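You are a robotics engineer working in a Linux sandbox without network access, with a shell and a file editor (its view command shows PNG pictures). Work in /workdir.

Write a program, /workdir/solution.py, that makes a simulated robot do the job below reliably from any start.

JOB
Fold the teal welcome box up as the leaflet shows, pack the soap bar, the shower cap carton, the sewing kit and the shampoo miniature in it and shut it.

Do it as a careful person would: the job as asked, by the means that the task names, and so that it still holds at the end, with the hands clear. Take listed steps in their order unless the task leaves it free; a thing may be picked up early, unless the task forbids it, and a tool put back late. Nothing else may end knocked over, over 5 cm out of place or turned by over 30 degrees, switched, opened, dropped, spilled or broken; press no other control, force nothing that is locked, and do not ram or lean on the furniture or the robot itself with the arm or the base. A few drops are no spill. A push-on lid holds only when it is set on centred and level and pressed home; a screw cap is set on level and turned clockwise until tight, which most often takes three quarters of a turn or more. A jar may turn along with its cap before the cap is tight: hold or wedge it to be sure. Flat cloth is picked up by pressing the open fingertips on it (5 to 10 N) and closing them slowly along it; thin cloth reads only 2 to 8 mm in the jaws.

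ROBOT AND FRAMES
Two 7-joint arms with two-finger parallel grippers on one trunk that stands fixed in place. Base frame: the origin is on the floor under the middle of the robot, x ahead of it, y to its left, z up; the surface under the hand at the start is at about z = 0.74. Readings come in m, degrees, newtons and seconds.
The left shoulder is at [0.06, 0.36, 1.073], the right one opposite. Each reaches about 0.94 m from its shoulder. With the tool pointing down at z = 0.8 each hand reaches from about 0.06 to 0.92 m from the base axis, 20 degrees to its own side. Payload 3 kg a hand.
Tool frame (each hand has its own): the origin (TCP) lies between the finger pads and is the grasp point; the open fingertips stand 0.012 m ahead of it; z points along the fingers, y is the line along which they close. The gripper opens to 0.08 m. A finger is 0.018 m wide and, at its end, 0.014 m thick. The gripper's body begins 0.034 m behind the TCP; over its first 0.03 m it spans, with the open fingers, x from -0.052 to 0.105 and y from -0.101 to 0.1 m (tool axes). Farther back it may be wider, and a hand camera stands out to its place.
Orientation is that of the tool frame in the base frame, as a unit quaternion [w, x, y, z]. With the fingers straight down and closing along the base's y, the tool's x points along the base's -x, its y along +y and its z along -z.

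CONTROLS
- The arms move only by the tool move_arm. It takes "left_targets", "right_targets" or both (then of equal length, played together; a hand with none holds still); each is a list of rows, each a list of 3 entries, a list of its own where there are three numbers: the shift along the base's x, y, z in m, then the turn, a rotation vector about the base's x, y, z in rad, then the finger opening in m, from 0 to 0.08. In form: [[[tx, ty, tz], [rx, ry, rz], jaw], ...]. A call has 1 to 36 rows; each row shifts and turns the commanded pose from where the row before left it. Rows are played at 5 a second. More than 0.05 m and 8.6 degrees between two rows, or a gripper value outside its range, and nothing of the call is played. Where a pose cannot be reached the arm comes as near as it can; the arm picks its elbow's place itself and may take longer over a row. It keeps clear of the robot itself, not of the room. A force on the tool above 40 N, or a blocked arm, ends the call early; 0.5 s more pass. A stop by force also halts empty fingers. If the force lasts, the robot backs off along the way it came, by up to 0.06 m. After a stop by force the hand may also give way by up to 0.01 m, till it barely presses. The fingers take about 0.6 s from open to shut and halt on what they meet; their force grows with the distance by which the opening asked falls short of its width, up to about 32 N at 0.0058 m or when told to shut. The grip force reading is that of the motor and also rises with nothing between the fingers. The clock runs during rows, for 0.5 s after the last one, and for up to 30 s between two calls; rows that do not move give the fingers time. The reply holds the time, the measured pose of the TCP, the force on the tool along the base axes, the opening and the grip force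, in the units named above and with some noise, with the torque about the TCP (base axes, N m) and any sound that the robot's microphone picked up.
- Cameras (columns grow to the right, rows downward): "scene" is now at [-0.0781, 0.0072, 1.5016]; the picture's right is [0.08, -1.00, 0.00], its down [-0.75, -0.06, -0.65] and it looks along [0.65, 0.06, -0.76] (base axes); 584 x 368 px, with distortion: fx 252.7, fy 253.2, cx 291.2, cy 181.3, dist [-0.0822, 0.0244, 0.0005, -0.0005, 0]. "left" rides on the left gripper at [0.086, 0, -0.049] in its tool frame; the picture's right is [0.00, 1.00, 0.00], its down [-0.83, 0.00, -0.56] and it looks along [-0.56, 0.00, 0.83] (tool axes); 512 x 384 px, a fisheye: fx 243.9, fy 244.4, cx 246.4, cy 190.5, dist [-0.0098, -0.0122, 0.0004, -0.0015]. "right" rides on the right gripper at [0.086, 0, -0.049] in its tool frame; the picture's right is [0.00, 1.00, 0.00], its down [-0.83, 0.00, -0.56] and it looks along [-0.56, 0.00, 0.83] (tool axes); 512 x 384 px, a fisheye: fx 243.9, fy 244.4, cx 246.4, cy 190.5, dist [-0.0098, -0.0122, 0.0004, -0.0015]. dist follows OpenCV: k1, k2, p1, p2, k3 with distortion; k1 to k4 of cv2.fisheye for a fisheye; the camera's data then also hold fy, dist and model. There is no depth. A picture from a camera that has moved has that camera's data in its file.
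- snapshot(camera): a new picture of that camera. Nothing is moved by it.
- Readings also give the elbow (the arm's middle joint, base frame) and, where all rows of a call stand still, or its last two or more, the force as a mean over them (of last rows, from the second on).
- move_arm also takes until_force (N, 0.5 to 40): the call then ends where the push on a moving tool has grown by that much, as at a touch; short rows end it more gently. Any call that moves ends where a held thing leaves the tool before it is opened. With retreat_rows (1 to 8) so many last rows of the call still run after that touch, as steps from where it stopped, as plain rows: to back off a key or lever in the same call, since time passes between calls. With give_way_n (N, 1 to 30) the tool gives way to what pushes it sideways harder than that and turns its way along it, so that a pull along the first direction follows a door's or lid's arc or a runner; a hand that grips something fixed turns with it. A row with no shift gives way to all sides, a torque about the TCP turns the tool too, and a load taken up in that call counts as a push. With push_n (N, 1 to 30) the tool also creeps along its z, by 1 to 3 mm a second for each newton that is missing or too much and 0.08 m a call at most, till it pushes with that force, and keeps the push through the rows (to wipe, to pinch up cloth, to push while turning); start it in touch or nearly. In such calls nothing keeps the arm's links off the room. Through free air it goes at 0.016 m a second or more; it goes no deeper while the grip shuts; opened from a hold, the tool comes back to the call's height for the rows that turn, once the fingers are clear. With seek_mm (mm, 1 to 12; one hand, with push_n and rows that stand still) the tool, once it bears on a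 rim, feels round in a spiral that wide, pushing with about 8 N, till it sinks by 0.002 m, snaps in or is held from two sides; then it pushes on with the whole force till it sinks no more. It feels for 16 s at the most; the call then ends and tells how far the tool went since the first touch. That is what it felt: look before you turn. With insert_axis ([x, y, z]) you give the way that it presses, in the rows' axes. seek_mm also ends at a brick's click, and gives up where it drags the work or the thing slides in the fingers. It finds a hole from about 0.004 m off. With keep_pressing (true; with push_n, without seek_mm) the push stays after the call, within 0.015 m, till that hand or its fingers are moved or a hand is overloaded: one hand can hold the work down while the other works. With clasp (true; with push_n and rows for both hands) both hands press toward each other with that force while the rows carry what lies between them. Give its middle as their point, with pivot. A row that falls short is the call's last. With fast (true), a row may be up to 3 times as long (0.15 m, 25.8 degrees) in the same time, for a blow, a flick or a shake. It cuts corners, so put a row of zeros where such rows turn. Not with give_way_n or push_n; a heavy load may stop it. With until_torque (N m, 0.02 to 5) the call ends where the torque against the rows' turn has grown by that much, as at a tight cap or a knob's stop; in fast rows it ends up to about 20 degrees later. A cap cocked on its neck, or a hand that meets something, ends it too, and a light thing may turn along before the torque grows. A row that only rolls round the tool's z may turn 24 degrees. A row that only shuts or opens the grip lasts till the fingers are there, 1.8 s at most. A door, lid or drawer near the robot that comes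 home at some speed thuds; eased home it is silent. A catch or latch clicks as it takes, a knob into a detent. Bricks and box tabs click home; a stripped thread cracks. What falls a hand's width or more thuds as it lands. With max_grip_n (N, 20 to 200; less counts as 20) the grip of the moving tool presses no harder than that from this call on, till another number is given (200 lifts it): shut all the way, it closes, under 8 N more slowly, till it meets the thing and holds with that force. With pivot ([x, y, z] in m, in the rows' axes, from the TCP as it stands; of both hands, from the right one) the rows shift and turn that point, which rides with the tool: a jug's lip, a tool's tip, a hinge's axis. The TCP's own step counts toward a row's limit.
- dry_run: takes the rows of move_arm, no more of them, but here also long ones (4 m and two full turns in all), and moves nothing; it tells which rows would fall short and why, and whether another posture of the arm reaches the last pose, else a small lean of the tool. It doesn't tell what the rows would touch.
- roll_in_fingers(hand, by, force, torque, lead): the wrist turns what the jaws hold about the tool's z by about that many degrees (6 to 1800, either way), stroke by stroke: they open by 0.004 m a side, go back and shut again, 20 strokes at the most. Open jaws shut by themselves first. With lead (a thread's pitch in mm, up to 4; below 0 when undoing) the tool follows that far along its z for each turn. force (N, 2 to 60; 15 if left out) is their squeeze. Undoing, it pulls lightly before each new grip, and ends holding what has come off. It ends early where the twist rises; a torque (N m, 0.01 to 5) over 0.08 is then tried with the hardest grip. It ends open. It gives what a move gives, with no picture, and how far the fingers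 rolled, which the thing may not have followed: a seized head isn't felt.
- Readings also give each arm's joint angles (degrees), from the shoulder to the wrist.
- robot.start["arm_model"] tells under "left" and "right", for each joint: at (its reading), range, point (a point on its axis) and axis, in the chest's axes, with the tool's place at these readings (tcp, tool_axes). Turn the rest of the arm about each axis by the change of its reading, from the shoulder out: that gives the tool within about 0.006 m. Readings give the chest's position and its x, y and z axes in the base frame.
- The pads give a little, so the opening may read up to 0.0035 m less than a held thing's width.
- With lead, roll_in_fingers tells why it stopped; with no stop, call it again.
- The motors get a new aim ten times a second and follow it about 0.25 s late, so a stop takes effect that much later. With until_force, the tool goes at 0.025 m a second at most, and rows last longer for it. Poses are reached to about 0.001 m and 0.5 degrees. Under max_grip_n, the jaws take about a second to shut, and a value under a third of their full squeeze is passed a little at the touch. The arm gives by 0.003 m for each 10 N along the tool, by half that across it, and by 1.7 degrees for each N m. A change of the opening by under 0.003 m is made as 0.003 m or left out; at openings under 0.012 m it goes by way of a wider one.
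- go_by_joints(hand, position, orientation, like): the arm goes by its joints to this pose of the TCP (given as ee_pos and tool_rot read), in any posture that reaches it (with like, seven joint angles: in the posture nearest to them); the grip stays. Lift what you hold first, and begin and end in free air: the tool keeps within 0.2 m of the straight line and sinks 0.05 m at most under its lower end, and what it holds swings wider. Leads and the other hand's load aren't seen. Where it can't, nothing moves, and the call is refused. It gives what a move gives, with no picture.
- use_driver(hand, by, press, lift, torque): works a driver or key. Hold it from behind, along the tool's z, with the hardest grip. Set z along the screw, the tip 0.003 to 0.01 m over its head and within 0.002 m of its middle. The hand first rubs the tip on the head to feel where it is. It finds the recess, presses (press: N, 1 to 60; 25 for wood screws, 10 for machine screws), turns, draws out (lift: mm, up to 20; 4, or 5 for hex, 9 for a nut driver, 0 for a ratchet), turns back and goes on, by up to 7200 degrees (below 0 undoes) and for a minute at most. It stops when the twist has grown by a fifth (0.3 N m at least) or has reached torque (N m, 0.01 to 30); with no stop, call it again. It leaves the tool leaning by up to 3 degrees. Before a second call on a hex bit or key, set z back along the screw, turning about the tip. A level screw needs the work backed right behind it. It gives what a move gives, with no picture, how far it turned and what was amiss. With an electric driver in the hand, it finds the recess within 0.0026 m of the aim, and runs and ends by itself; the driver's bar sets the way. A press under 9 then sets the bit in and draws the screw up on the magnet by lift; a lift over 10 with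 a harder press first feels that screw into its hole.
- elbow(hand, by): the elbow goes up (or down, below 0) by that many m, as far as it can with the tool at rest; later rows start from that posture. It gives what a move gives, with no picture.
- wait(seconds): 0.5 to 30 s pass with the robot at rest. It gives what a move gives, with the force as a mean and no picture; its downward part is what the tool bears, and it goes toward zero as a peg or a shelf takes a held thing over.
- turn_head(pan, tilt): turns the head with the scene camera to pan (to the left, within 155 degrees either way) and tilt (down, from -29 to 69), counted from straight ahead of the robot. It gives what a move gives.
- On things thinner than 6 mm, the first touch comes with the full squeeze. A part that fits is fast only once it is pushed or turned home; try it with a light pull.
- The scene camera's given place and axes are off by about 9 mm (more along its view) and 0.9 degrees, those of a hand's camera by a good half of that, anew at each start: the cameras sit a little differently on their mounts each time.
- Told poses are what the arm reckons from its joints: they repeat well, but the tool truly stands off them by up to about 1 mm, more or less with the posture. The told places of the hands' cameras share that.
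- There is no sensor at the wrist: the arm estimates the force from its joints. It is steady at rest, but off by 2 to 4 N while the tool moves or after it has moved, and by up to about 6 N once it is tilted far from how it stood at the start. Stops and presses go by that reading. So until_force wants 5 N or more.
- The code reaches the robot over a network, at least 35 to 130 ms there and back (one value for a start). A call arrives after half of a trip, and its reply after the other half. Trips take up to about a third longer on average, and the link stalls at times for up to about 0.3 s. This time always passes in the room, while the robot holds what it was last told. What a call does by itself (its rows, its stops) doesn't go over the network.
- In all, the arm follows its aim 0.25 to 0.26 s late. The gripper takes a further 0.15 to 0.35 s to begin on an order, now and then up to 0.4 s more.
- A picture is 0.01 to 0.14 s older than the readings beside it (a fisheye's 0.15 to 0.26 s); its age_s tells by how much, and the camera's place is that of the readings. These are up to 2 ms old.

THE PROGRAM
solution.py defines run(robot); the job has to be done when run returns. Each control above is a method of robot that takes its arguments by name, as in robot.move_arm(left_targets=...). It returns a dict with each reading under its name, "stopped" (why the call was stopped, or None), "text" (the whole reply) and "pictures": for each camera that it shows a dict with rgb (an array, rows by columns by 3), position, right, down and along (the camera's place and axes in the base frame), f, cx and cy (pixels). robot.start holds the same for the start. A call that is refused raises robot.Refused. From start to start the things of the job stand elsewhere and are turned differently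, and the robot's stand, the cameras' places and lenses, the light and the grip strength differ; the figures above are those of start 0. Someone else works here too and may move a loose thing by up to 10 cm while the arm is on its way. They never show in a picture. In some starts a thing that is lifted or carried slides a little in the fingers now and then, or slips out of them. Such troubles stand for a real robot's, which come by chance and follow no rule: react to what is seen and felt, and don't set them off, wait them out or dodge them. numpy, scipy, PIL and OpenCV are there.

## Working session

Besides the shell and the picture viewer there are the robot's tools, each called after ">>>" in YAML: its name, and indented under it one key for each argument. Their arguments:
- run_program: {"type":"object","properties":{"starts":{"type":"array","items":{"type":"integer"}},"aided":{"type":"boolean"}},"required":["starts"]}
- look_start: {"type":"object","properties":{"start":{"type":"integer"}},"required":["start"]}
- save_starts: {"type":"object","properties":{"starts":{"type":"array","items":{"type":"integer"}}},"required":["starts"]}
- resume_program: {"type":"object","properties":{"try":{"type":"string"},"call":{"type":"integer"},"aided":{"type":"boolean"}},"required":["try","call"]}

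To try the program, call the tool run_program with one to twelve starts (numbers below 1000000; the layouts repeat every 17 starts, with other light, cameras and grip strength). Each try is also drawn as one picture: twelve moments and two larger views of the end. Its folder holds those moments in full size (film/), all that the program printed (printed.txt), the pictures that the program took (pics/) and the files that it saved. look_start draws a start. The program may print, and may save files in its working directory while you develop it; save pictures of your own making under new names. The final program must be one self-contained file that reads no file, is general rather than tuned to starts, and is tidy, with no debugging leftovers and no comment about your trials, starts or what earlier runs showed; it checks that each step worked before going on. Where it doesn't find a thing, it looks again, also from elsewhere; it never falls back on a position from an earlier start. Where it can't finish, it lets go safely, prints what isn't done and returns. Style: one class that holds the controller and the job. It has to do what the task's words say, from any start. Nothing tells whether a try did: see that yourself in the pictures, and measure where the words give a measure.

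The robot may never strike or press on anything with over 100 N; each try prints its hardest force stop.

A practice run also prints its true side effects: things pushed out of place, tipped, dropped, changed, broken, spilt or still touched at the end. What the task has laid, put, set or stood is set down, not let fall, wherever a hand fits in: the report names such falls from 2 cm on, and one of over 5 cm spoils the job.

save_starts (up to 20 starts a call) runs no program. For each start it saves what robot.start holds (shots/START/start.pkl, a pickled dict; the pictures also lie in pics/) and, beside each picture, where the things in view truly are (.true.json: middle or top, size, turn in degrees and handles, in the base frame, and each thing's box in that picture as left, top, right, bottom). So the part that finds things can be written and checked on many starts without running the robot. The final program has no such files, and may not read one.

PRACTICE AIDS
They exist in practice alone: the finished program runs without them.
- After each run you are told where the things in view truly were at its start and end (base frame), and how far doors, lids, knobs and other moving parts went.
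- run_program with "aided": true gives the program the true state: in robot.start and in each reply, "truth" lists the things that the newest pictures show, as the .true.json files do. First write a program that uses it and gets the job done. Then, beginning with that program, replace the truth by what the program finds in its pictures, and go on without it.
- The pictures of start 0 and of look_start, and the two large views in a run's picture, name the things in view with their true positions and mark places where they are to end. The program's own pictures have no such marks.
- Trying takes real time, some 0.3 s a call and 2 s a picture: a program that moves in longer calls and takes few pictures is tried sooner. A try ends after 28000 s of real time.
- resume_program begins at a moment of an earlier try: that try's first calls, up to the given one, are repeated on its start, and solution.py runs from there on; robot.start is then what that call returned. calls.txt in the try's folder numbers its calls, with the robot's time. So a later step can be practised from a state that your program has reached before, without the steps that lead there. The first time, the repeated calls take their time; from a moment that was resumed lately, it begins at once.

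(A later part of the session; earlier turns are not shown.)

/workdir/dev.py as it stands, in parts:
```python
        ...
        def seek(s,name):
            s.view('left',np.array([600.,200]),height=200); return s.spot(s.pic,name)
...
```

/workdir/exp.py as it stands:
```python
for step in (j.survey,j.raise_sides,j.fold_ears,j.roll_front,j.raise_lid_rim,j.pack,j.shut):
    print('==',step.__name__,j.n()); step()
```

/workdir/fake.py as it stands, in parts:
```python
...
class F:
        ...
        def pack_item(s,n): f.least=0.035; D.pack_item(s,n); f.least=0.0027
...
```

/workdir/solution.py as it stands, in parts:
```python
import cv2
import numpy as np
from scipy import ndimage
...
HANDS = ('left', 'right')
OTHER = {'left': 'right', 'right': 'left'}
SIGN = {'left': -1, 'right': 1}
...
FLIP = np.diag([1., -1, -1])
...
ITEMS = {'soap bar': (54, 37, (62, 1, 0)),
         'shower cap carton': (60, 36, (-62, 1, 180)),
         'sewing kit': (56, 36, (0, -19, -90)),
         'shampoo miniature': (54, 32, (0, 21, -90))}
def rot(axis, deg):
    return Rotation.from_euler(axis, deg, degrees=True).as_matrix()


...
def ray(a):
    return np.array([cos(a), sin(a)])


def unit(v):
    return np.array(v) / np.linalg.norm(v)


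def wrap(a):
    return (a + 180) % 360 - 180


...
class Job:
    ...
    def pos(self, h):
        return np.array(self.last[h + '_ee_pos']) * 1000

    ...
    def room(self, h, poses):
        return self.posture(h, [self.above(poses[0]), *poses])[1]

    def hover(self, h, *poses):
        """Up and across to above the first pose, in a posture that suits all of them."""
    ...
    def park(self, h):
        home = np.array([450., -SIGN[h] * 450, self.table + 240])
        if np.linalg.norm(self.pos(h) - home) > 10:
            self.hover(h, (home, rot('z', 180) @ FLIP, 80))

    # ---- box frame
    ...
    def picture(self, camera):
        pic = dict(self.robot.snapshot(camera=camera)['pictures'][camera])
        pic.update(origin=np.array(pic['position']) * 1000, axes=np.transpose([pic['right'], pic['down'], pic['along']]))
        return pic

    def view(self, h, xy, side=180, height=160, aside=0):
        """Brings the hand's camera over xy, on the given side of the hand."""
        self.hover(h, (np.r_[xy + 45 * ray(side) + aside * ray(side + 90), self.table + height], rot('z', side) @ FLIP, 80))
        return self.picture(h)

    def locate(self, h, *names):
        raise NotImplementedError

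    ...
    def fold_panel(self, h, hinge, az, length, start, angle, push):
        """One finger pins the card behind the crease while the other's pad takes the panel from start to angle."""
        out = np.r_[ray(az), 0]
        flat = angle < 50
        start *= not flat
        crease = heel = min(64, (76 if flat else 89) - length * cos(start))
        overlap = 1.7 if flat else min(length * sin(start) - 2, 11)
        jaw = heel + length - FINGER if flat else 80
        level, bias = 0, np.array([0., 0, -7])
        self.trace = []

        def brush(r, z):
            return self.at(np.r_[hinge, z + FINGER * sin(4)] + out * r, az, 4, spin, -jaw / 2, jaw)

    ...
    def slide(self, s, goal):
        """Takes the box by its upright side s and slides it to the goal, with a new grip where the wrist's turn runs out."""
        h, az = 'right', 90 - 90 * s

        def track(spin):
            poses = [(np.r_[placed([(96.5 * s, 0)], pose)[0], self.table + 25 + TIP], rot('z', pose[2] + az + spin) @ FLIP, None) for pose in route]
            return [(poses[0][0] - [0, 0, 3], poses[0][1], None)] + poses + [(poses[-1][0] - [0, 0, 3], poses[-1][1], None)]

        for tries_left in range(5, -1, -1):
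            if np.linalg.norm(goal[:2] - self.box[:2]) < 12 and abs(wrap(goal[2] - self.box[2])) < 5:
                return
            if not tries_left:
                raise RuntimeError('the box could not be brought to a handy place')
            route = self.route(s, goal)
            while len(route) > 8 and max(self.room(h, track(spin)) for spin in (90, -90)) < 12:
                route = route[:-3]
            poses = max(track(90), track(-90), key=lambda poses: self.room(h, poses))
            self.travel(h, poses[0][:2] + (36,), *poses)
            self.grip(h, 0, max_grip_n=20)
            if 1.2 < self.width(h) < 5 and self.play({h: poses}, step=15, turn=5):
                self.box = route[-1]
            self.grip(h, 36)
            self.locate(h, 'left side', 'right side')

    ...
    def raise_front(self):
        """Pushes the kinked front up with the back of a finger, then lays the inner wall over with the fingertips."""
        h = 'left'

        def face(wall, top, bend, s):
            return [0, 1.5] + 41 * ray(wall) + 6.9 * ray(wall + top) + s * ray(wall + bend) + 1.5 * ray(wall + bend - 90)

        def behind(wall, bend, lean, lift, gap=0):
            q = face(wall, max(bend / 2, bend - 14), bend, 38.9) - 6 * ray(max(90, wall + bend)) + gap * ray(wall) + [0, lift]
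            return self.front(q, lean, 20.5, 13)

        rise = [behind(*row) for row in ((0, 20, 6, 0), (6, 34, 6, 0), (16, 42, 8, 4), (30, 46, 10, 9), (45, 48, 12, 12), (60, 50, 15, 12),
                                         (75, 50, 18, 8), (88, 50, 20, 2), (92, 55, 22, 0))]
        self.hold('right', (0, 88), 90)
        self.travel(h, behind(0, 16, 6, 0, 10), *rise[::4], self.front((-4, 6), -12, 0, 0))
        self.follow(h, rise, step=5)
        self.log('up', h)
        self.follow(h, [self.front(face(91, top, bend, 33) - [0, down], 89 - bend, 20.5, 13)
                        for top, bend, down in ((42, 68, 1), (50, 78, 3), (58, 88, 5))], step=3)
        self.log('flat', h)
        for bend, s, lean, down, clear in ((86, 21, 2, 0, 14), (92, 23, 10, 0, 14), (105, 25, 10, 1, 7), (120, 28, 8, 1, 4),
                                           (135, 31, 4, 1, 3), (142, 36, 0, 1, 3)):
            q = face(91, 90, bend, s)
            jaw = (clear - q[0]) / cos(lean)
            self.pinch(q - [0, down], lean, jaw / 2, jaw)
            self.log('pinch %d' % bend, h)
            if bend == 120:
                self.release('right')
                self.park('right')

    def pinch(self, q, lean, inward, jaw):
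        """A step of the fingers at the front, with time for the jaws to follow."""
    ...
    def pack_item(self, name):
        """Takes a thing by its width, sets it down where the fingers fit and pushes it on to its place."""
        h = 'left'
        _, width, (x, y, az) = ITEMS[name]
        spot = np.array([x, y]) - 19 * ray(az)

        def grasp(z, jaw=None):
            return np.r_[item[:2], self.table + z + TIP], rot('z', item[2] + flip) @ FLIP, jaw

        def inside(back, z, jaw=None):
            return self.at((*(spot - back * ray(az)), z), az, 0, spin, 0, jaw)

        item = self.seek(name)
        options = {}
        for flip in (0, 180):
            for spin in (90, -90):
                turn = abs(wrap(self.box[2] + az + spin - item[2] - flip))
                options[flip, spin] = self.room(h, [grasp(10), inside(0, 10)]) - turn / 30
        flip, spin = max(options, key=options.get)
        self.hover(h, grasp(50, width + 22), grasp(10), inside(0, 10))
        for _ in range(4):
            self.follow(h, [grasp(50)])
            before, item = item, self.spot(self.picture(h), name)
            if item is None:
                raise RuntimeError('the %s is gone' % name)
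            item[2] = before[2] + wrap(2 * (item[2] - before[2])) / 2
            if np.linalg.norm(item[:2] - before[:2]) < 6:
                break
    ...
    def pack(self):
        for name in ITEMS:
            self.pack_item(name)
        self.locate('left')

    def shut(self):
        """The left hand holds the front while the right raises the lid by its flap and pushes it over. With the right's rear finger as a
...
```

View /tmp/lay.png

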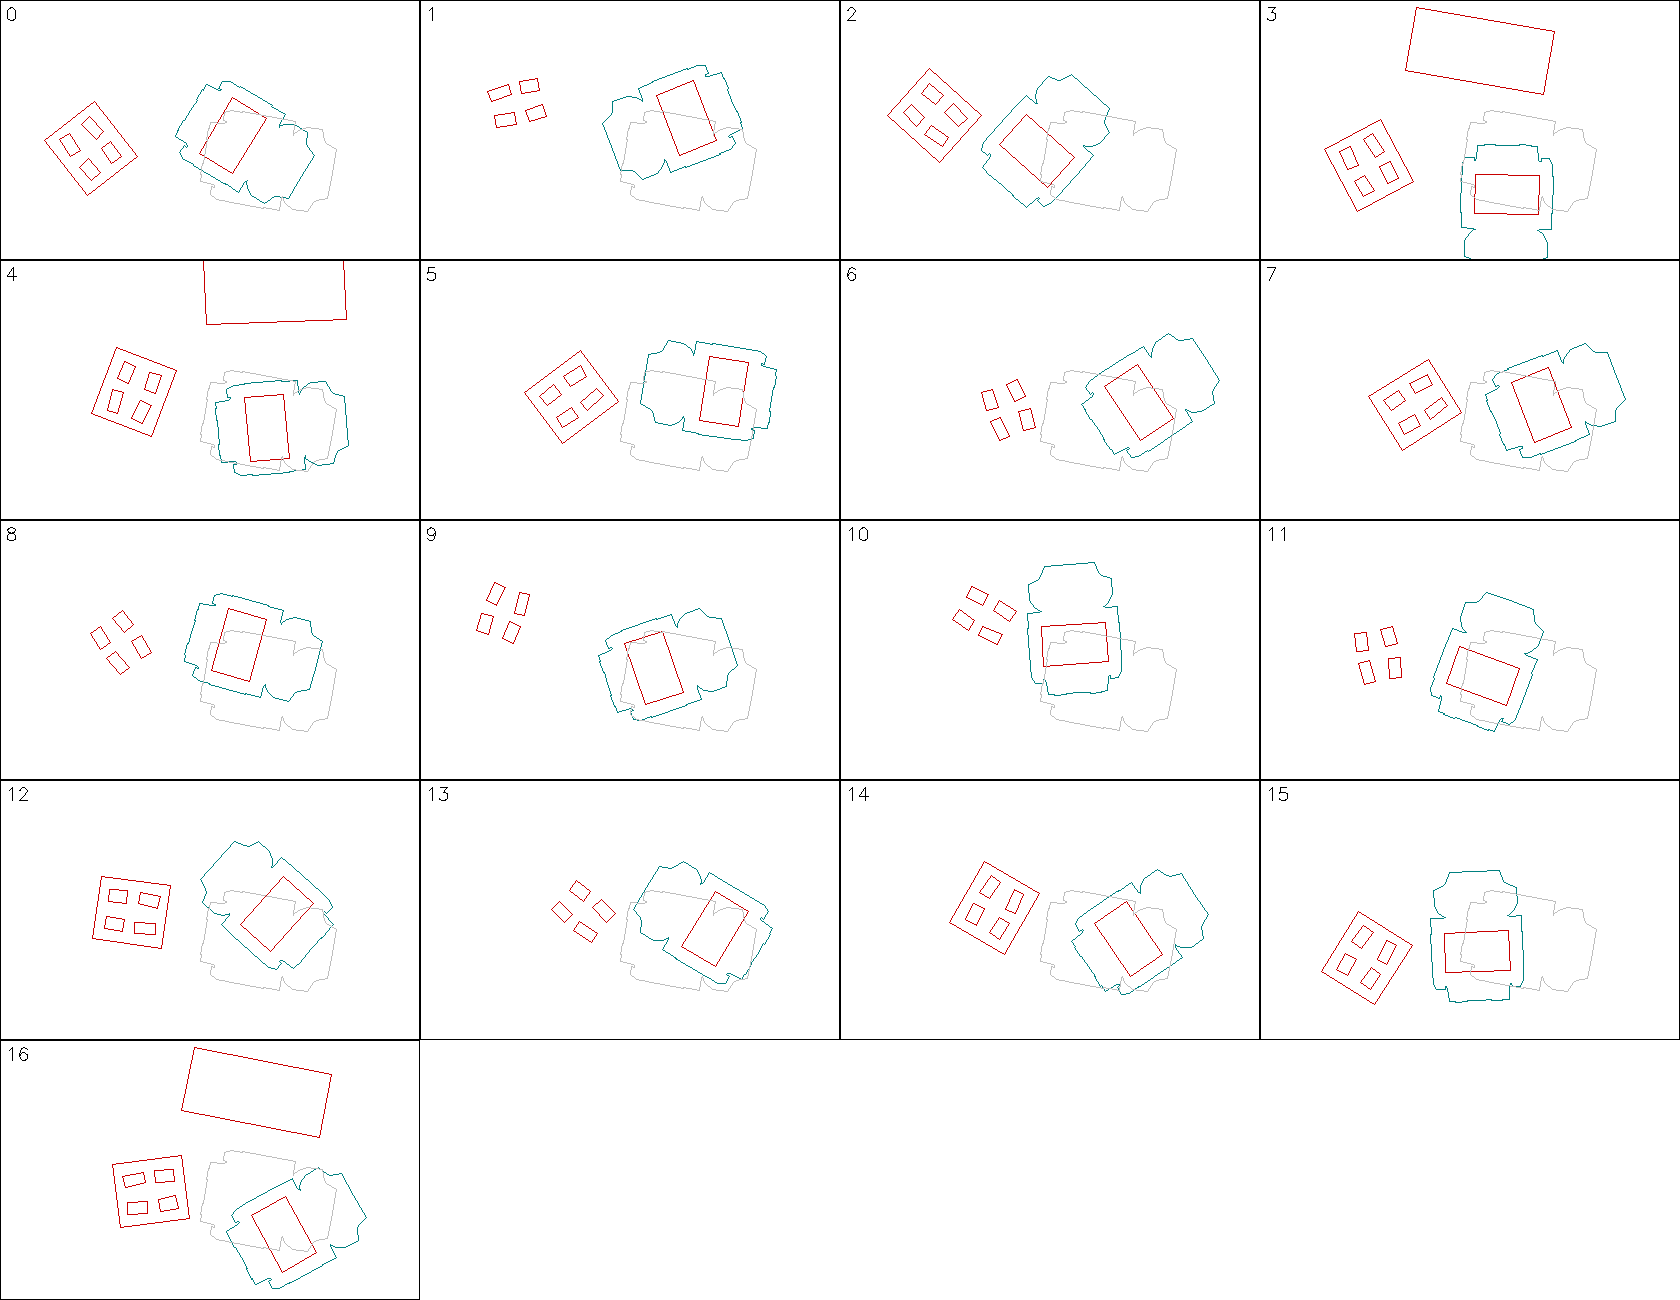

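```bash
cd /workdir; python /tmp/maps.py
```

```text
0 [ 525. -190.] [ 535. -225.] [ 520. -195.] turn 51 [ 540. -162.]
1 [ 540. -190.] [ 575. -190.] [ 540. -190.] turn 179 [ 598. -217.]
2 [ 520. -205.] [ 525. -215.] [ 520. -210.] turn -28 [ 480. -215.]
3 [ 515. -195.] [ 510. -195.] [ 510. -195.] turn 111 [ 552. -201.]
4 [ 540. -190.] [ 540. -190.] [ 540. -190.] turn 15 [ 546. -188.]
5 [ 535. -190.] [ 550. -205.] [ 540. -200.] turn -151 [ 481. -247.]
6 [ 535. -240.] [ 535. -250.] [ 535. -250.] turn -13 [ 530. -252.]
7 [ 540. -225.] [ 535. -240.] [ 535. -240.] turn -1 [ 535. -240.]
8 [ 540. -190.] [ 555. -190.] [ 540. -190.] turn 35 [ 553. -187.]
9 [ 540. -190.] [ 580. -190.] [ 545. -190.] turn 1 [ 545. -190.]
10 [ 540. -190.] [ 565. -190.] [ 540. -190.] turn -74 [ 518. -208.]
11 [ 530. -195.] [ 530. -195.] [ 530. -195.] turn -50 [ 514. -145.]
12 [ 520. -170.] [ 525. -155.] [ 515. -170.] turn -118 [ 486. -204.]
13 [ 525. -210.] [ 520. -210.] [ 520. -210.] turn -129 [ 491. -278.]
14 [ 515. -165.] [ 500. -165.] [ 500. -165.] turn -14 [ 465. -257.]
15 [ 505. -160.] [ 500. -260.] [ 500. -260.] turn -72 [ 418. -307.]
16 [ 500. -205.] [ 500. -205.] [ 500. -205.] turn -9 [ 467. -236.]
```

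View /tmp/a.png

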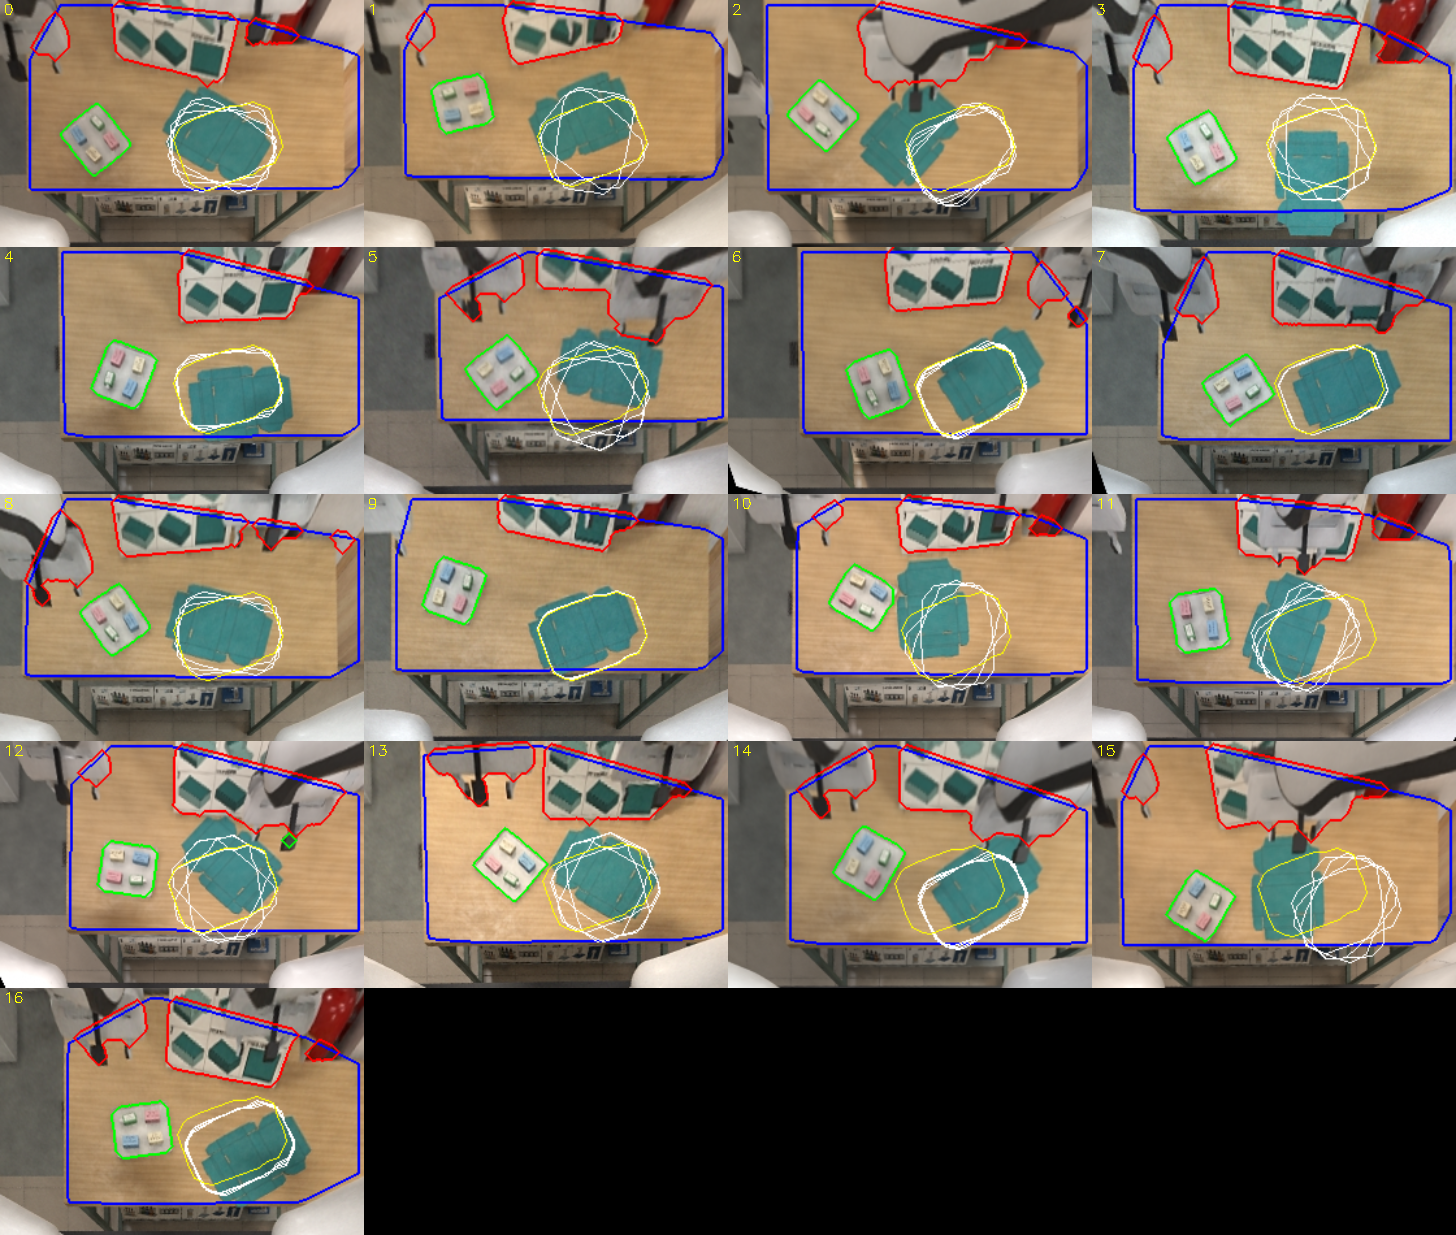

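```bash
cd /workdir; python - <<'E'
s=open('/workdir/solution.py').read()
s=s.replace("for spin in (90, -90)) < 12:\n                route","for spin in (90, -90)) < 4:\n                route")
s=s.replace("""        self.hover(h, (np.r_[xy + 45 * ray(side) + aside * ray(side + 90), self.table + height], rot('z', side) @ FLIP, 80))
        return self.picture(h)
""","""        xy = xy + 45 * ray(side) + aside * ray(side + 90)
        handy = np.array([550., -SIGN[h] * 200])
        poses = [(np.r_[xy + k * unit(handy - xy), self.table + height], rot('z', side) @ FLIP, 80) for k in range(0, 151, 30)]
        self.hover(h, next((pose for pose in poses if self.room(h, [pose]) > 8), poses[-1]))
        return self.picture(h)
""")
s=s.replace("""        h = 'left'
        _, width, (x, y, az) = ITEMS[name]
""","""        _, width, (x, y, az) = ITEMS[name]
""")
s=s.replace("""        for flip in (0, 180):
            for spin in (90, -90):
                turn = abs(wrap(self.box[2] + az + spin - item[2] - flip))
                options[flip, spin] = self.room(h, [grasp(10), inside(0, 10)]) - turn / 30
        flip, spin = max(options, key=options.get)
""","""        for h, flip, spin in itertools.product(HANDS, (0, 180), (90, -90)):
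            turn = abs(wrap(self.box[2] + az + spin - item[2] - flip))
            options[h, flip, spin] = self.room(h, [grasp(10), inside(0, 10)]) - turn / 30 + 15 * (h == 'left')
        h, flip, spin = max(options, key=options.get)
        self.park(OTHER[h])
""")
s=s.replace("import cv2\n","import itertools\n\nimport cv2\n",1)
s=s.replace("""            self.pack_item(name)
        self.locate('left')
""","""            self.pack_item(name)
        self.park('right')
        self.locate('left')
""")
s=s.replace("""        item = self.seek(name)
""","""        self.park('right')
        item = self.seek(name)
""")
open('/workdir/solution.py','w').write(s)
E
for i in 6 7 9 15; do echo == $i; timeout 500 python fake.py $i | grep -E "posture|Error|end" | cut -c1-110; done
```

```text
== 6
   posture #119 ['fold_ears', 'fold_ear'] right [-11.  -6.  12. 166.  12.  12. -20.] room 8 [-11.  -6.  12. 16
end #539 0.0 real 3
== 7
   posture #72 ['set_panel', 'fold_panel'] right [  5.  24.  10. 118.  -7.  39.  90.] room 3 [  5.  24.  10. 1
   posture #130 ['fold_ears', 'fold_ear'] right [ -7.  -5.  12. 165.   9.  12. -14.] room 9 [ -7.  -5.  12. 16
end #546 0.0 real 3
== 9
   posture #39 ['set_panel', 'fold_panel'] right [ 23.  31.  -0. 106.   0.  44.  94.] room 10 [ 23.  31.  -0. 
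   posture #130 ['fold_ears', 'fold_ear'] right [ -2.  -5.  11. 165.   5.  12.  -5.] room 9 [ -2.  -5.  11. 16
end #546 0.0 real 3
== 15
   posture #61 ['raise_sides', 'slide'] right [ 42.   7. -19. 145.   5.  28.  17.] room 6 [ 42.   7. -19. 145.
   posture #73 ['set_panel', 'fold_panel'] right [  4.  19.  10. 126.  -6.  36.  88.] room -2 [  4.  19.  10. 
   posture #131 ['fold_ears', 'fold_ear'] right [  4.  -9.  12. 170.   5.  11.   1.] room 4 [  4.  -9.  12. 17
   posture #491 ['shut', 'hold'] left [ -2.  43.  51. 131.  12. -20. -54.] room 8 [ -2.  43.  51. 131.  12. -2
end #551 0.0 real 3
```

>>> run_program:
  starts: [9,13]
  aided: true

```text
start 9: the program ran to its end; ended at 445 s after 222 calls; force stops 0; side effects: welcome box inner is still touched; picture: runs/075_start9/film.png
truly, at the start (base frame, m): teal welcome box middle [0.556, -0.142, 0.741], turned -161.0 degrees; soap bar middle [0.689, 0.364, 0.752], turned -16.0 degrees; teal welcome box inside top [0.556, -0.143, 0.743], turned -161.0 degrees; shower cap carton middle [0.778, 0.333, 0.752], turned -25.0 degrees; sewing kit middle [0.662, 0.285, 0.752], turned -23.0 degrees; shampoo miniature middle [0.748, 0.254, 0.752], turned -14.0 degrees; teal welcome box back wall middle [0.582, -0.217, 0.741], turned to -0.0 degrees (shut 90.0, open 0.0); teal welcome box left side middle [0.666, -0.103, 0.741], turned to 0.0 degrees (shut 90.0, open 0.0); teal welcome box front wall middle [0.53, -0.066, 0.741], turned to -0.0 degrees (shut 90.0, open 0.0); teal welcome box left back ear middle [0.692, -0.178, 0.741], turned to 0.0 degrees (shut 90.0, open 0.0); teal welcome box lid middle [0.606, -0.287, 0.741], turned to -0.0 degrees (shut 90.0, open 0.0); teal welcome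 box right side middle [0.445, -0.18, 0.741], turned to 0.0 degrees (shut 90.0, open 0.0); teal welcome box right back ear middle [0.471, -0.255, 0.741], turned to 0.0 degrees (shut 90.0, open 0.0); teal welcome box wall top middle [0.522, -0.044, 0.741], turned to 0.0 degrees (shut 90.0, open 0.0); teal welcome box left lid wing middle [0.708, -0.255, 0.741], turned to 0.0 degrees (shut 90.0, open 0.0); teal welcome box left front ear middle [0.64, -0.026, 0.741], turned to -0.0 degrees (shut 90.0, open 0.0)
truly, at the end (base frame, m): teal welcome box middle [0.54, -0.191, 0.742], turned -160.0 degrees; soap bar middle [0.689, 0.364, 0.752], turned -16.0 degrees; teal welcome box inside top [0.54, -0.193, 0.743], turned -160.0 degrees; shower cap carton middle [0.778, 0.333, 0.752], turned -25.0 degrees; sewing kit middle [0.662, 0.285, 0.752], turned -23.0 degrees; shampoo miniature middle [0.748, 0.254, 0.752], turned -14.0 degrees; teal welcome box inner wall middle [0.497, -0.072, 0.741], turned to 0.2 degrees (shut 90.0, open 0.0); teal welcome box wall top middle [0.505, -0.094, 0.741], turned to -0.2 degrees (shut 90.0, open 0.0); teal welcome box front wall middle [0.513, -0.116, 0.742], turned to -0.0 degrees (shut 90.0, open 0.0); teal welcome box right back ear middle [0.49, -0.27, 0.763], turned to 86.7 degrees (shut 90.0, open 0.0); teal welcome box left front ear middle [0.612, -0.08, 0.761], turned to -14.7 degrees (shut 90.0, open 0.0); teal welcome box right front ear middle [0.41, -0.155, 0.761], turned to -29.5 degrees (shut 90.0, open 0.0); teal welcome box right side middle [0.448, -0.224, 0.762], turned to 87.9 degrees (shut 90.0, open 0.0); teal welcome box back wall middle [0.567, -0.266, 0.742], turned to 0.0 degrees (shut 90.0, open 0.0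); teal welcome box right lid wing middle [0.493, -0.375, 0.742], turned to 0.0 degrees (shut 90.0, open 0.0); teal welcome box left side middle [0.633, -0.158, 0.762], turned to 82.9 degrees (shut 90.0, open 0.0)
truly, parts that move: teal welcome box back wall turns from 90 (shut) to 0 (open) degrees: -0 at the start, -0 to 0.1 on the way, 0 at the end; teal welcome box left side turns from 90 (shut) to 0 (open) degrees: 0 at the start, 0 to 147.9 on the way, 82.9 at the end; teal welcome box front wall turns from 90 (shut) to 0 (open) degrees: -0 at the start, -0 to 0.1 on the way, -0 at the end; teal welcome box left back ear turns from 90 (shut) to 0 (open) degrees: 0 at the start, -34.3 to 142.6 on the way, 84.5 at the end; teal welcome box lid turns from 90 (shut) to 0 (open) degrees: -0 at the start, -0 to -0 on the way, 0 at the end; teal welcome box right side turns from 90 (shut) to 0 (open) degrees: 0 at the start, 0 to 153.5 on the way, 87.9 at the end; teal welcome box right back ear turns from 90 (shut) to 0 (open) degrees: 0 at the start, -55.8 to 146.2 on the way, 86.7 at the end; teal welcome box wall top turns from 90 (shut) to 0 (open) degrees: 0 at the start, -0.2 to 0 on the way, -0.2 at the end

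start 13: the program ran to its end; ended at 352 s after 198 calls; force stops 1, the hardest at 40 N; side effects: none; picture: runs/075_start13/film.png
truly, at the start (base frame, m): teal welcome box middle [0.553, -0.326, 0.741], turned -31.0 degrees; soap bar middle [0.668, 0.08, 0.752], turned -127.0 degrees; teal welcome box inside top [0.553, -0.325, 0.743], turned -31.0 degrees; shower cap carton middle [0.608, 0.008, 0.752], turned -136.0 degrees; sewing kit middle [0.604, 0.134, 0.752], turned -134.0 degrees; shampoo miniature middle [0.544, 0.064, 0.752], turned -125.0 degrees; teal welcome box back wall middle [0.593, -0.258, 0.741], turned to -0.0 degrees (shut 90.0, open 0.0); teal welcome box left side middle [0.452, -0.267, 0.741], turned to 0.0 degrees (shut 90.0, open 0.0); teal welcome box left back ear middle [0.492, -0.199, 0.741], turned to 0.0 degrees (shut 90.0, open 0.0); teal welcome box front wall middle [0.512, -0.395, 0.741], turned to -0.0 degrees (shut 90.0, open 0.0); teal welcome box wall top middle [0.5, -0.416, 0.741], turned to 0.0 degrees (shut 90.0, open 0.0); teal welcome box lid middle [0.631, -0.194, 0.741], turned to -0.0 degrees (shut 90.0, open 0.0); teal welcome box left front ear middle [0.41, -0.337, 0.741], turned to -0.0 degrees (shut 90.0, open 0.0); teal welcome box right side middle [0.653, -0.386, 0.741], turned to 0.0 degrees (shut 90.0, open 0.0); teal welcome box inner wall middle [0.488, -0.436, 0.741], turned to 0.0 degrees (shut 90.0, open 0.0); teal welcome box left lid wing middle [0.54, -0.137, 0.741], turned to 0.0 degrees (shut 90.0, open 0.0)
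truly, at the end (base frame, m): teal welcome box middle [0.52, -0.206, 0.742], turned -160.0 degrees; soap bar middle [0.668, 0.08, 0.752], turned -127.0 degrees; teal welcome box inside top [0.52, -0.208, 0.743], turned -160.0 degrees; shower cap carton middle [0.608, 0.008, 0.752], turned -136.0 degrees; sewing kit middle [0.604, 0.134, 0.752], turned -134.0 degrees; shampoo miniature middle [0.544, 0.064, 0.752], turned -125.0 degrees; teal welcome box right lid wing middle [0.474, -0.39, 0.742], turned to 0.0 degrees (shut 90.0, open 0.0); teal welcome box right back ear middle [0.448, -0.315, 0.762], turned to -19.9 degrees (shut 90.0, open 0.0); teal welcome box lid flap middle [0.597, -0.417, 0.742], turned to -0.0 degrees (shut 90.0, open 0.0); teal welcome box lid middle [0.573, -0.351, 0.742], turned to 0.0 degrees (shut 90.0, open 0.0); teal welcome box right side middle [0.429, -0.24, 0.762], turned to 88.6 degrees (shut 90.0, open 0.0); teal welcome box back wall middle [0.547, -0.281, 0.742], turned to 0.0 degrees (shut 90.0, open 0.0); teal welcome box left lid wing middle [0.674, -0.317, 0.742], turned to 0.0 degrees (shut 90.0, open 0.0); teal welcome box left back ear middle [0.643, -0.245, 0.762], turned to -11.7 degrees (shut 90.0, open 0.0); teal welcome box right front ear middle [0.393, -0.168, 0.762], turned to -19.8 degrees (shut 90.0, open 0.0); teal welcome box left side middle [0.611, -0.173, 0.762], turned to 87.3 degrees (shut 90.0, open 0.0)
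truly, parts that move: teal welcome box back wall turns from 90 (shut) to 0 (open) degrees: -0 at the start, -0 to 0.1 on the way, 0 at the end; teal welcome box left side turns from 90 (shut) to 0 (open) degrees: 0 at the start, 0 to 146.5 on the way, 87.3 at the end; teal welcome box left back ear turns from 90 (shut) to 0 (open) degrees: 0 at the start, -27.9 to 0.1 on the way, -11.7 at the end; teal welcome box front wall turns from 90 (shut) to 0 (open) degrees: -0 at the start, -0 to 0.1 on the way, 0.1 at the end; teal welcome box wall top turns from 90 (shut) to 0 (open) degrees: 0 at the start, 0 to 0 on the way, -0 at the end; teal welcome box lid turns from 90 (shut) to 0 (open) degrees: -0 at the start, -0 to -0 on the way, 0 at the end; teal welcome box left front ear turns from 90 (shut) to 0 (open) degrees: -0 at the start, -27.9 to 0.3 on the way, -11.7 at the end; teal welcome box right side turns from 90 (shut) to 0 (open) degrees: 0 at the start, 0 to 149.9 on the way, 88.6 at the end
```

```bash
cd /workdir; ls runs/075_start9 runs/075_start13; cat runs/075_start9/log.txt; echo; cat runs/075_start13/log.txt; cat runs/075_start9/printed.txt | tail -5
```

```text
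runs/075_start13:
calls.txt
film
film.png
log.txt
looks.pkl
pics
printed.txt
solution.py

runs/075_start9:
calls.txt
film
film.png
log.txt
looks.pkl
pics
printed.txt
solution.py
== survey #0
#5 find   | 556,-142,-161 
#8 cal   | 556,-142,-161 
#11 cal   | 556,-142,-161 
#14 cal   | 556,-142,-161 
== raise_sides #14
#39 locate LS 12 10 10 9 8 7 5 12 | 552,-143,-161 LS=14
   posture #41 ['set_panel', 'fold_panel'] right [ 23.  30.  -0. 107.   0.  43.  94.] room 10 [ 24.  30.  -1. 107.   1.  43.  93.]
#65 locate LS 3 2 9 7 5 0 | 548,-144,-161 LS=16
   posture #67 ['set_panel', 'fold_panel'] right [ 23.  30.  -0. 108.   0.  43.  94.] room 11 [ 25.  30.  -2. 108.   2.  43.  93.]
#88 locate LS 7 4 2 8 5 | 545,-145,-161 LS=58
#102 locate LS  | 540,-147,-161 LS=88 lfe=-15 lbe=-15
#113 locate LS,RS  | 579,-189,-160 
#136 locate RS 7 6 6 14 13 12 10 8 | 583,-188,-160 RS=13
#162 locate RS 8 6 4 2 9 7 | 601,-182,-161 RS=58
#176 locate RS  | 604,-182,-161 RS=91 rfe=-30 rbe=-30
#187 locate LS,RS  | 540,-191,-160 RS=90
#192 cal   | 540,-191,-160 
#195 cal   | 540,-191,-160 
#198 cal   | 540,-191,-160 
== fold_ears #200
   posture #216 ['fold_ears', 'fold_ear'] right [ -2.  -5.  11. 165.   5.  12.  -5.] room 9 [ -2.  -5.  11. 165.   6.  12.  -6.]
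RuntimeError(Refused('it found no way there; nothing moved')) [('<module>', 2), ('fold_ears', 581), ('locate', 43), ('view', 267), ('hover', 222)]
end #222 445.0 real 588

== survey #0
#5 find   | 553,-326,-31 
#8 cal   | 553,-326,-31 
#11 cal   | 553,-326,-31 
#14 cal   | 553,-326,-31 
== raise_sides #14
#37 locate RS 6 5 17 15 14 12 9 6 | 548,-324,-31 RS=14
#63 locate RS 1 9 7 5 2 8 | 544,-321,-31 RS=57
   ! #68 stopped in row 6 (right hand): the force on the tool passed its limit at 40 N (the readings are from after the stop); the commande
right side: the right hand was stopped
#72 locate RS  | 541,-319,-31 
#86 locate RS  | 538,-317,-32 RS=89 rfe=-20 rbe=-20
#98 locate LS,RS  | 519,-210,-160 
left side: the edge slipped off the pad
#119 locate LS 9 8 7 6 16 14 11 0 | 516,-211,-160 LS=8
#145 locate LS 11 10 8 6 14 11 8 5 10 | 510,-214,-159 LS=24
   posture #147 ['set_panel', 'fold_panel'] right [  8.  21.  10. 124.  -6.  34.  92.] room 7 [ 11.  21.   8. 124.  -5.  34.  91.]
#169 locate LS 6 3 1 7 | 506,-215,-159 LS=57
   posture #171 ['set_panel', 'fold_panel'] right [  8.  16.   9. 136.  -6.  14.  92.] room 11 [  9.  16.   9. 136.  -6.  14.  92.]
#183 locate LS  | 500,-217,-158 LS=87 lfe=-12 lbe=-12
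#194 locate LS,RS  | 520,-206,-160 
RuntimeError(Refused('it found no way there; nothing moved')) [('<module>', 2), ('raise_sides', 566), ('calibrate', 41), ('view', 267), ('hover', 222)]
end #198 352.3 real 478
```

```bash
cd /workdir; ls runs/075_start9/pics | wc -l; ls runs/075_start9/pics | head -20; top -bn1 | head -15; head -30 runs/075_start9/calls.txt | cut -c1-200; nproc
```

```text
38
000_left.json
000_left.png
000_right.json
000_right.png
000_scene.json
000_scene.png
006_scene.json
006_scene.png
009_right.json
009_right.png
013_right.json
013_right.png
017_right.json
017_right.png
049_right.json
049_right.png
082_right.json
082_right.png
111_right.json
111_right.png
top - 15:17:07 up  7:52,  0 users,  load average: 0.00, 0.02, 0.03
Tasks: 78 total, 1 running, 77 sleep, 0 d-sleep, 0 stopped, 0 zombie
%Cpu(s):  0.0 us,  0.0 sy,  0.0 ni,100.0 id,  0.0 wa,  0.0 hi,  0.0 si,  0.0 st 
MiB Mem :   3984.7 total,   3865.9 free,    213.5 used,     58.2 buff/cache     
MiB Swap:      0.0 total,      0.0 free,      0.0 used.   3771.3 avail Mem 

  PID USER      PR  NI    VIRT    RES    SHR S  %CPU  %MEM     TIME+ COMMAND
    1 root      10 -10   65336  13364  10036 S   0.0   0.3   1:01.95 process_a+
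    2 root      20   0       0      0      0 S   0.0   0.0   0:00.01 kthreadd
    3 root      20   0       0      0      0 S   0.0   0.0   0:00.00 pool_work+
    4 root       0 -20       0      0      0 I   0.0   0.0   0:00.00 kworker/R+
    5 root       0 -20       0      0      0 I   0.0   0.0   0:00.00 kworker/R+
    6 root       0 -20       0      0      0 I   0.0   0.0   0:00.00 kworker/R+
    7 root       0 -20       0      0      0 I   0.0   0.0   0:00.00 kworker/R+
    8 root       0 -20       0      0      0 I   0.0   0.0   0:00.00 kworker/R+
1 1.3 s move_arm
2 2.8 s go_by_joints
3 3.6 s move_arm
4 5.5 s go_by_joints
5 5.5 s snapshot
6 6.4 s move_arm
7 9.6 s go_by_joints
8 9.7 s snapshot
9 10.6 s move_arm
10 15.1 s go_by_joints
11 15.2 s snapshot
12 16.0 s move_arm
13 18.7 s go_by_joints
14 18.8 s snapshot
15 19.7 s move_arm
16 22.1 s go_by_joints
17 23.3 s move_arm
18 25.1 s move_arm
19 26.5 s move_arm
20 28.7 s move_arm
21 30.5 s move_arm
22 31.5 s move_arm
23 32.9 s move_arm
24 33.7 s move_arm
25 35.7 s move_arm
26 36.9 s move_arm
27 37.9 s move_arm
28 38.9 s move_arm
29 39.9 s move_arm
30 40.9 s move_arm
2
```

```bash
cd /workdir; stat -c '%y %n' runs/075_start9/* runs/075_start13/* | cut -c12-19,36-; ls -l --time-style=full-iso runs/075_start9/pics/*.png | awk '{print $7,$9}' | cut -c1-8,19-; tail -12 runs/075_start9/calls.txt | cut -c1-250; tail -6 runs/075_start13/calls.txt | cut -c1-250
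```

```text
00:00:00 runs/075_start9/calls.txt
15:12:19 runs/075_start9/film
00:00:00 runs/075_start9/film.png
15:11:46 runs/075_start9/log.txt
15:10:05 runs/075_start9/looks.pkl
15:10:05 runs/075_start9/pics
15:01:58 runs/075_start9/printed.txt
15:01:58 runs/075_start9/solution.py
00:00:00 runs/075_start13/calls.txt
15:10:08 runs/075_start13/film
00:00:00 runs/075_start13/film.png
15:09:56 runs/075_start13/log.txt
15:09:53 runs/075_start13/looks.pkl
15:09:53 runs/075_start13/pics
15:01:58 runs/075_start13/printed.txt
15:01:58 runs/075_start13/solution.py
00:00:00 runs/075_start9/pics/000_left.png
00:00:00 runs/075_start9/pics/000_right.png
00:00:00 runs/075_start9/pics/000_scene.png
00:00:00 runs/075_start9/pics/006_scene.png
00:00:00 runs/075_start9/pics/009_right.png
00:00:00 runs/075_start9/pics/013_right.png
00:00:00 runs/075_start9/pics/017_right.png
00:00:00 runs/075_start9/pics/049_right.png
00:00:00 runs/075_start9/pics/082_right.png
00:00:00 runs/075_start9/pics/111_right.png
00:00:00 runs/075_start9/pics/127_right.png
00:00:00 runs/075_start9/pics/140_right.png
00:00:00 runs/075_start9/pics/166_right.png
00:00:00 runs/075_start9/pics/195_right.png
00:00:00 runs/075_start9/pics/211_right.png
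00:00:00 runs/075_start9/pics/223_right.png
00:00:00 runs/075_start9/pics/229_left.png
00:00:00 runs/075_start9/pics/232_left.png
00:00:00 runs/075_start9/pics/235_left.png
210 396.0 s move_arm
211 398.1 s move_arm
212 403.9 s move_arm
213 414.5 s wait
214 418.0 s move_arm
215 419.0 s move_arm
216 422.4 s go_by_joints
217 424.1 s move_arm
218 430.0 s move_arm
219 440.6 s wait
220 444.0 s move_arm
221 445.0 s move_arm
192 347.3 s go_by_joints
193 349.0 s move_arm
194 349.1 s snapshot
195 349.9 s move_arm
196 351.5 s go_by_joints
197 352.3 s move_arm
```

```bash
cd /workdir; python - <<'E'
s=open('/workdir/solution.py').read()
s=s.replace("""        home = np.array([450., -SIGN[h] * 450, self.table + 240])
        if np.linalg.norm(self.pos(h) - home) > 10:
            self.hover(h, (home, rot('z', 180) @ FLIP, 80))
""","""        home = np.array([450., -SIGN[h] * 510, self.table + 240])
        if np.linalg.norm(self.pos(h) - home) > 10:
            self.hover(h, (home, rot('z', -SIGN[h] * 100) @ FLIP, 80))
""")
s=s.replace("""        handy = np.array([550., -SIGN[h] * 200])
        poses = [(np.r_[xy + k * unit(handy - xy), self.table + height], rot('z', side) @ FLIP, 80) for k in range(0, 151, 30)]
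        self.hover(h, next((pose for pose in poses if self.room(h, [pose]) > 8), poses[-1]))
        return self.picture(h)
""","""        for k in range(0, 241, 30):
            pose = np.r_[xy + k * unit([580, -SIGN[h] * 420] - xy), self.table + height], rot('z', side) @ FLIP, 80
            if self.room(h, [pose]) > 8 and np.linalg.norm((pose[0] - self.pos(OTHER[h]))[:2]) > 240:
                with contextlib.suppress(RuntimeError):
                    self.hover(h, pose)
                    return self.picture(h)
        raise RuntimeError('the %s camera could not be brought over the work' % h)
""")
s=s.replace("import itertools\n","import contextlib\nimport itertools\n",1)
s=s.replace("(76 if flat else 89) - length","(76 if flat else 89 if start < 40 else 82) - length")
open('/workdir/solution.py','w').write(s)
E
for i in 6 9 13; do echo == $i; timeout 500 python fake.py $i | grep -E "posture|Error|end" | cut -c1-110; done
nohup sh -c 'while true; do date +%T; top -bn1 | sed -n 3p\;8,11p; sleep 120; done' > /tmp/top.log 2>&1 &
```

```text
== 6
   posture #119 ['fold_ears', 'fold_ear'] right [-11.  -6.  12. 166.  12.  12. -20.] room 8 [-11.  -6.  12. 16
end #539 0.0 real 3
== 9
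   posture #39 ['set_panel', 'fold_panel'] right [ 23.  31.  -0. 106.   0.  44.  94.] room 10 [ 23.  31.  -0. 
   posture #130 ['fold_ears', 'fold_ear'] right [ -2.  -5.  11. 165.   5.  12.  -5.] room 9 [ -2.  -5.  11. 16
end #546 0.0 real 3
== 13
   posture #73 ['set_panel', 'fold_panel'] right [  8.  23.  10. 119.  -6.  39.  93.] room 2 [  8.  23.  10. 1
   posture #120 ['fold_ears', 'fold_ear'] right [ -4.  -8.  12. 168.  10.  12. -12.] room 6 [ -4.  -8.  12. 16
   posture #476 ['shut', 'hold'] left [  40.   34.   15.  107.  109.    7. -128.] room 9 [  40.   34.   15.  1
end #536 0.0 real 3
```

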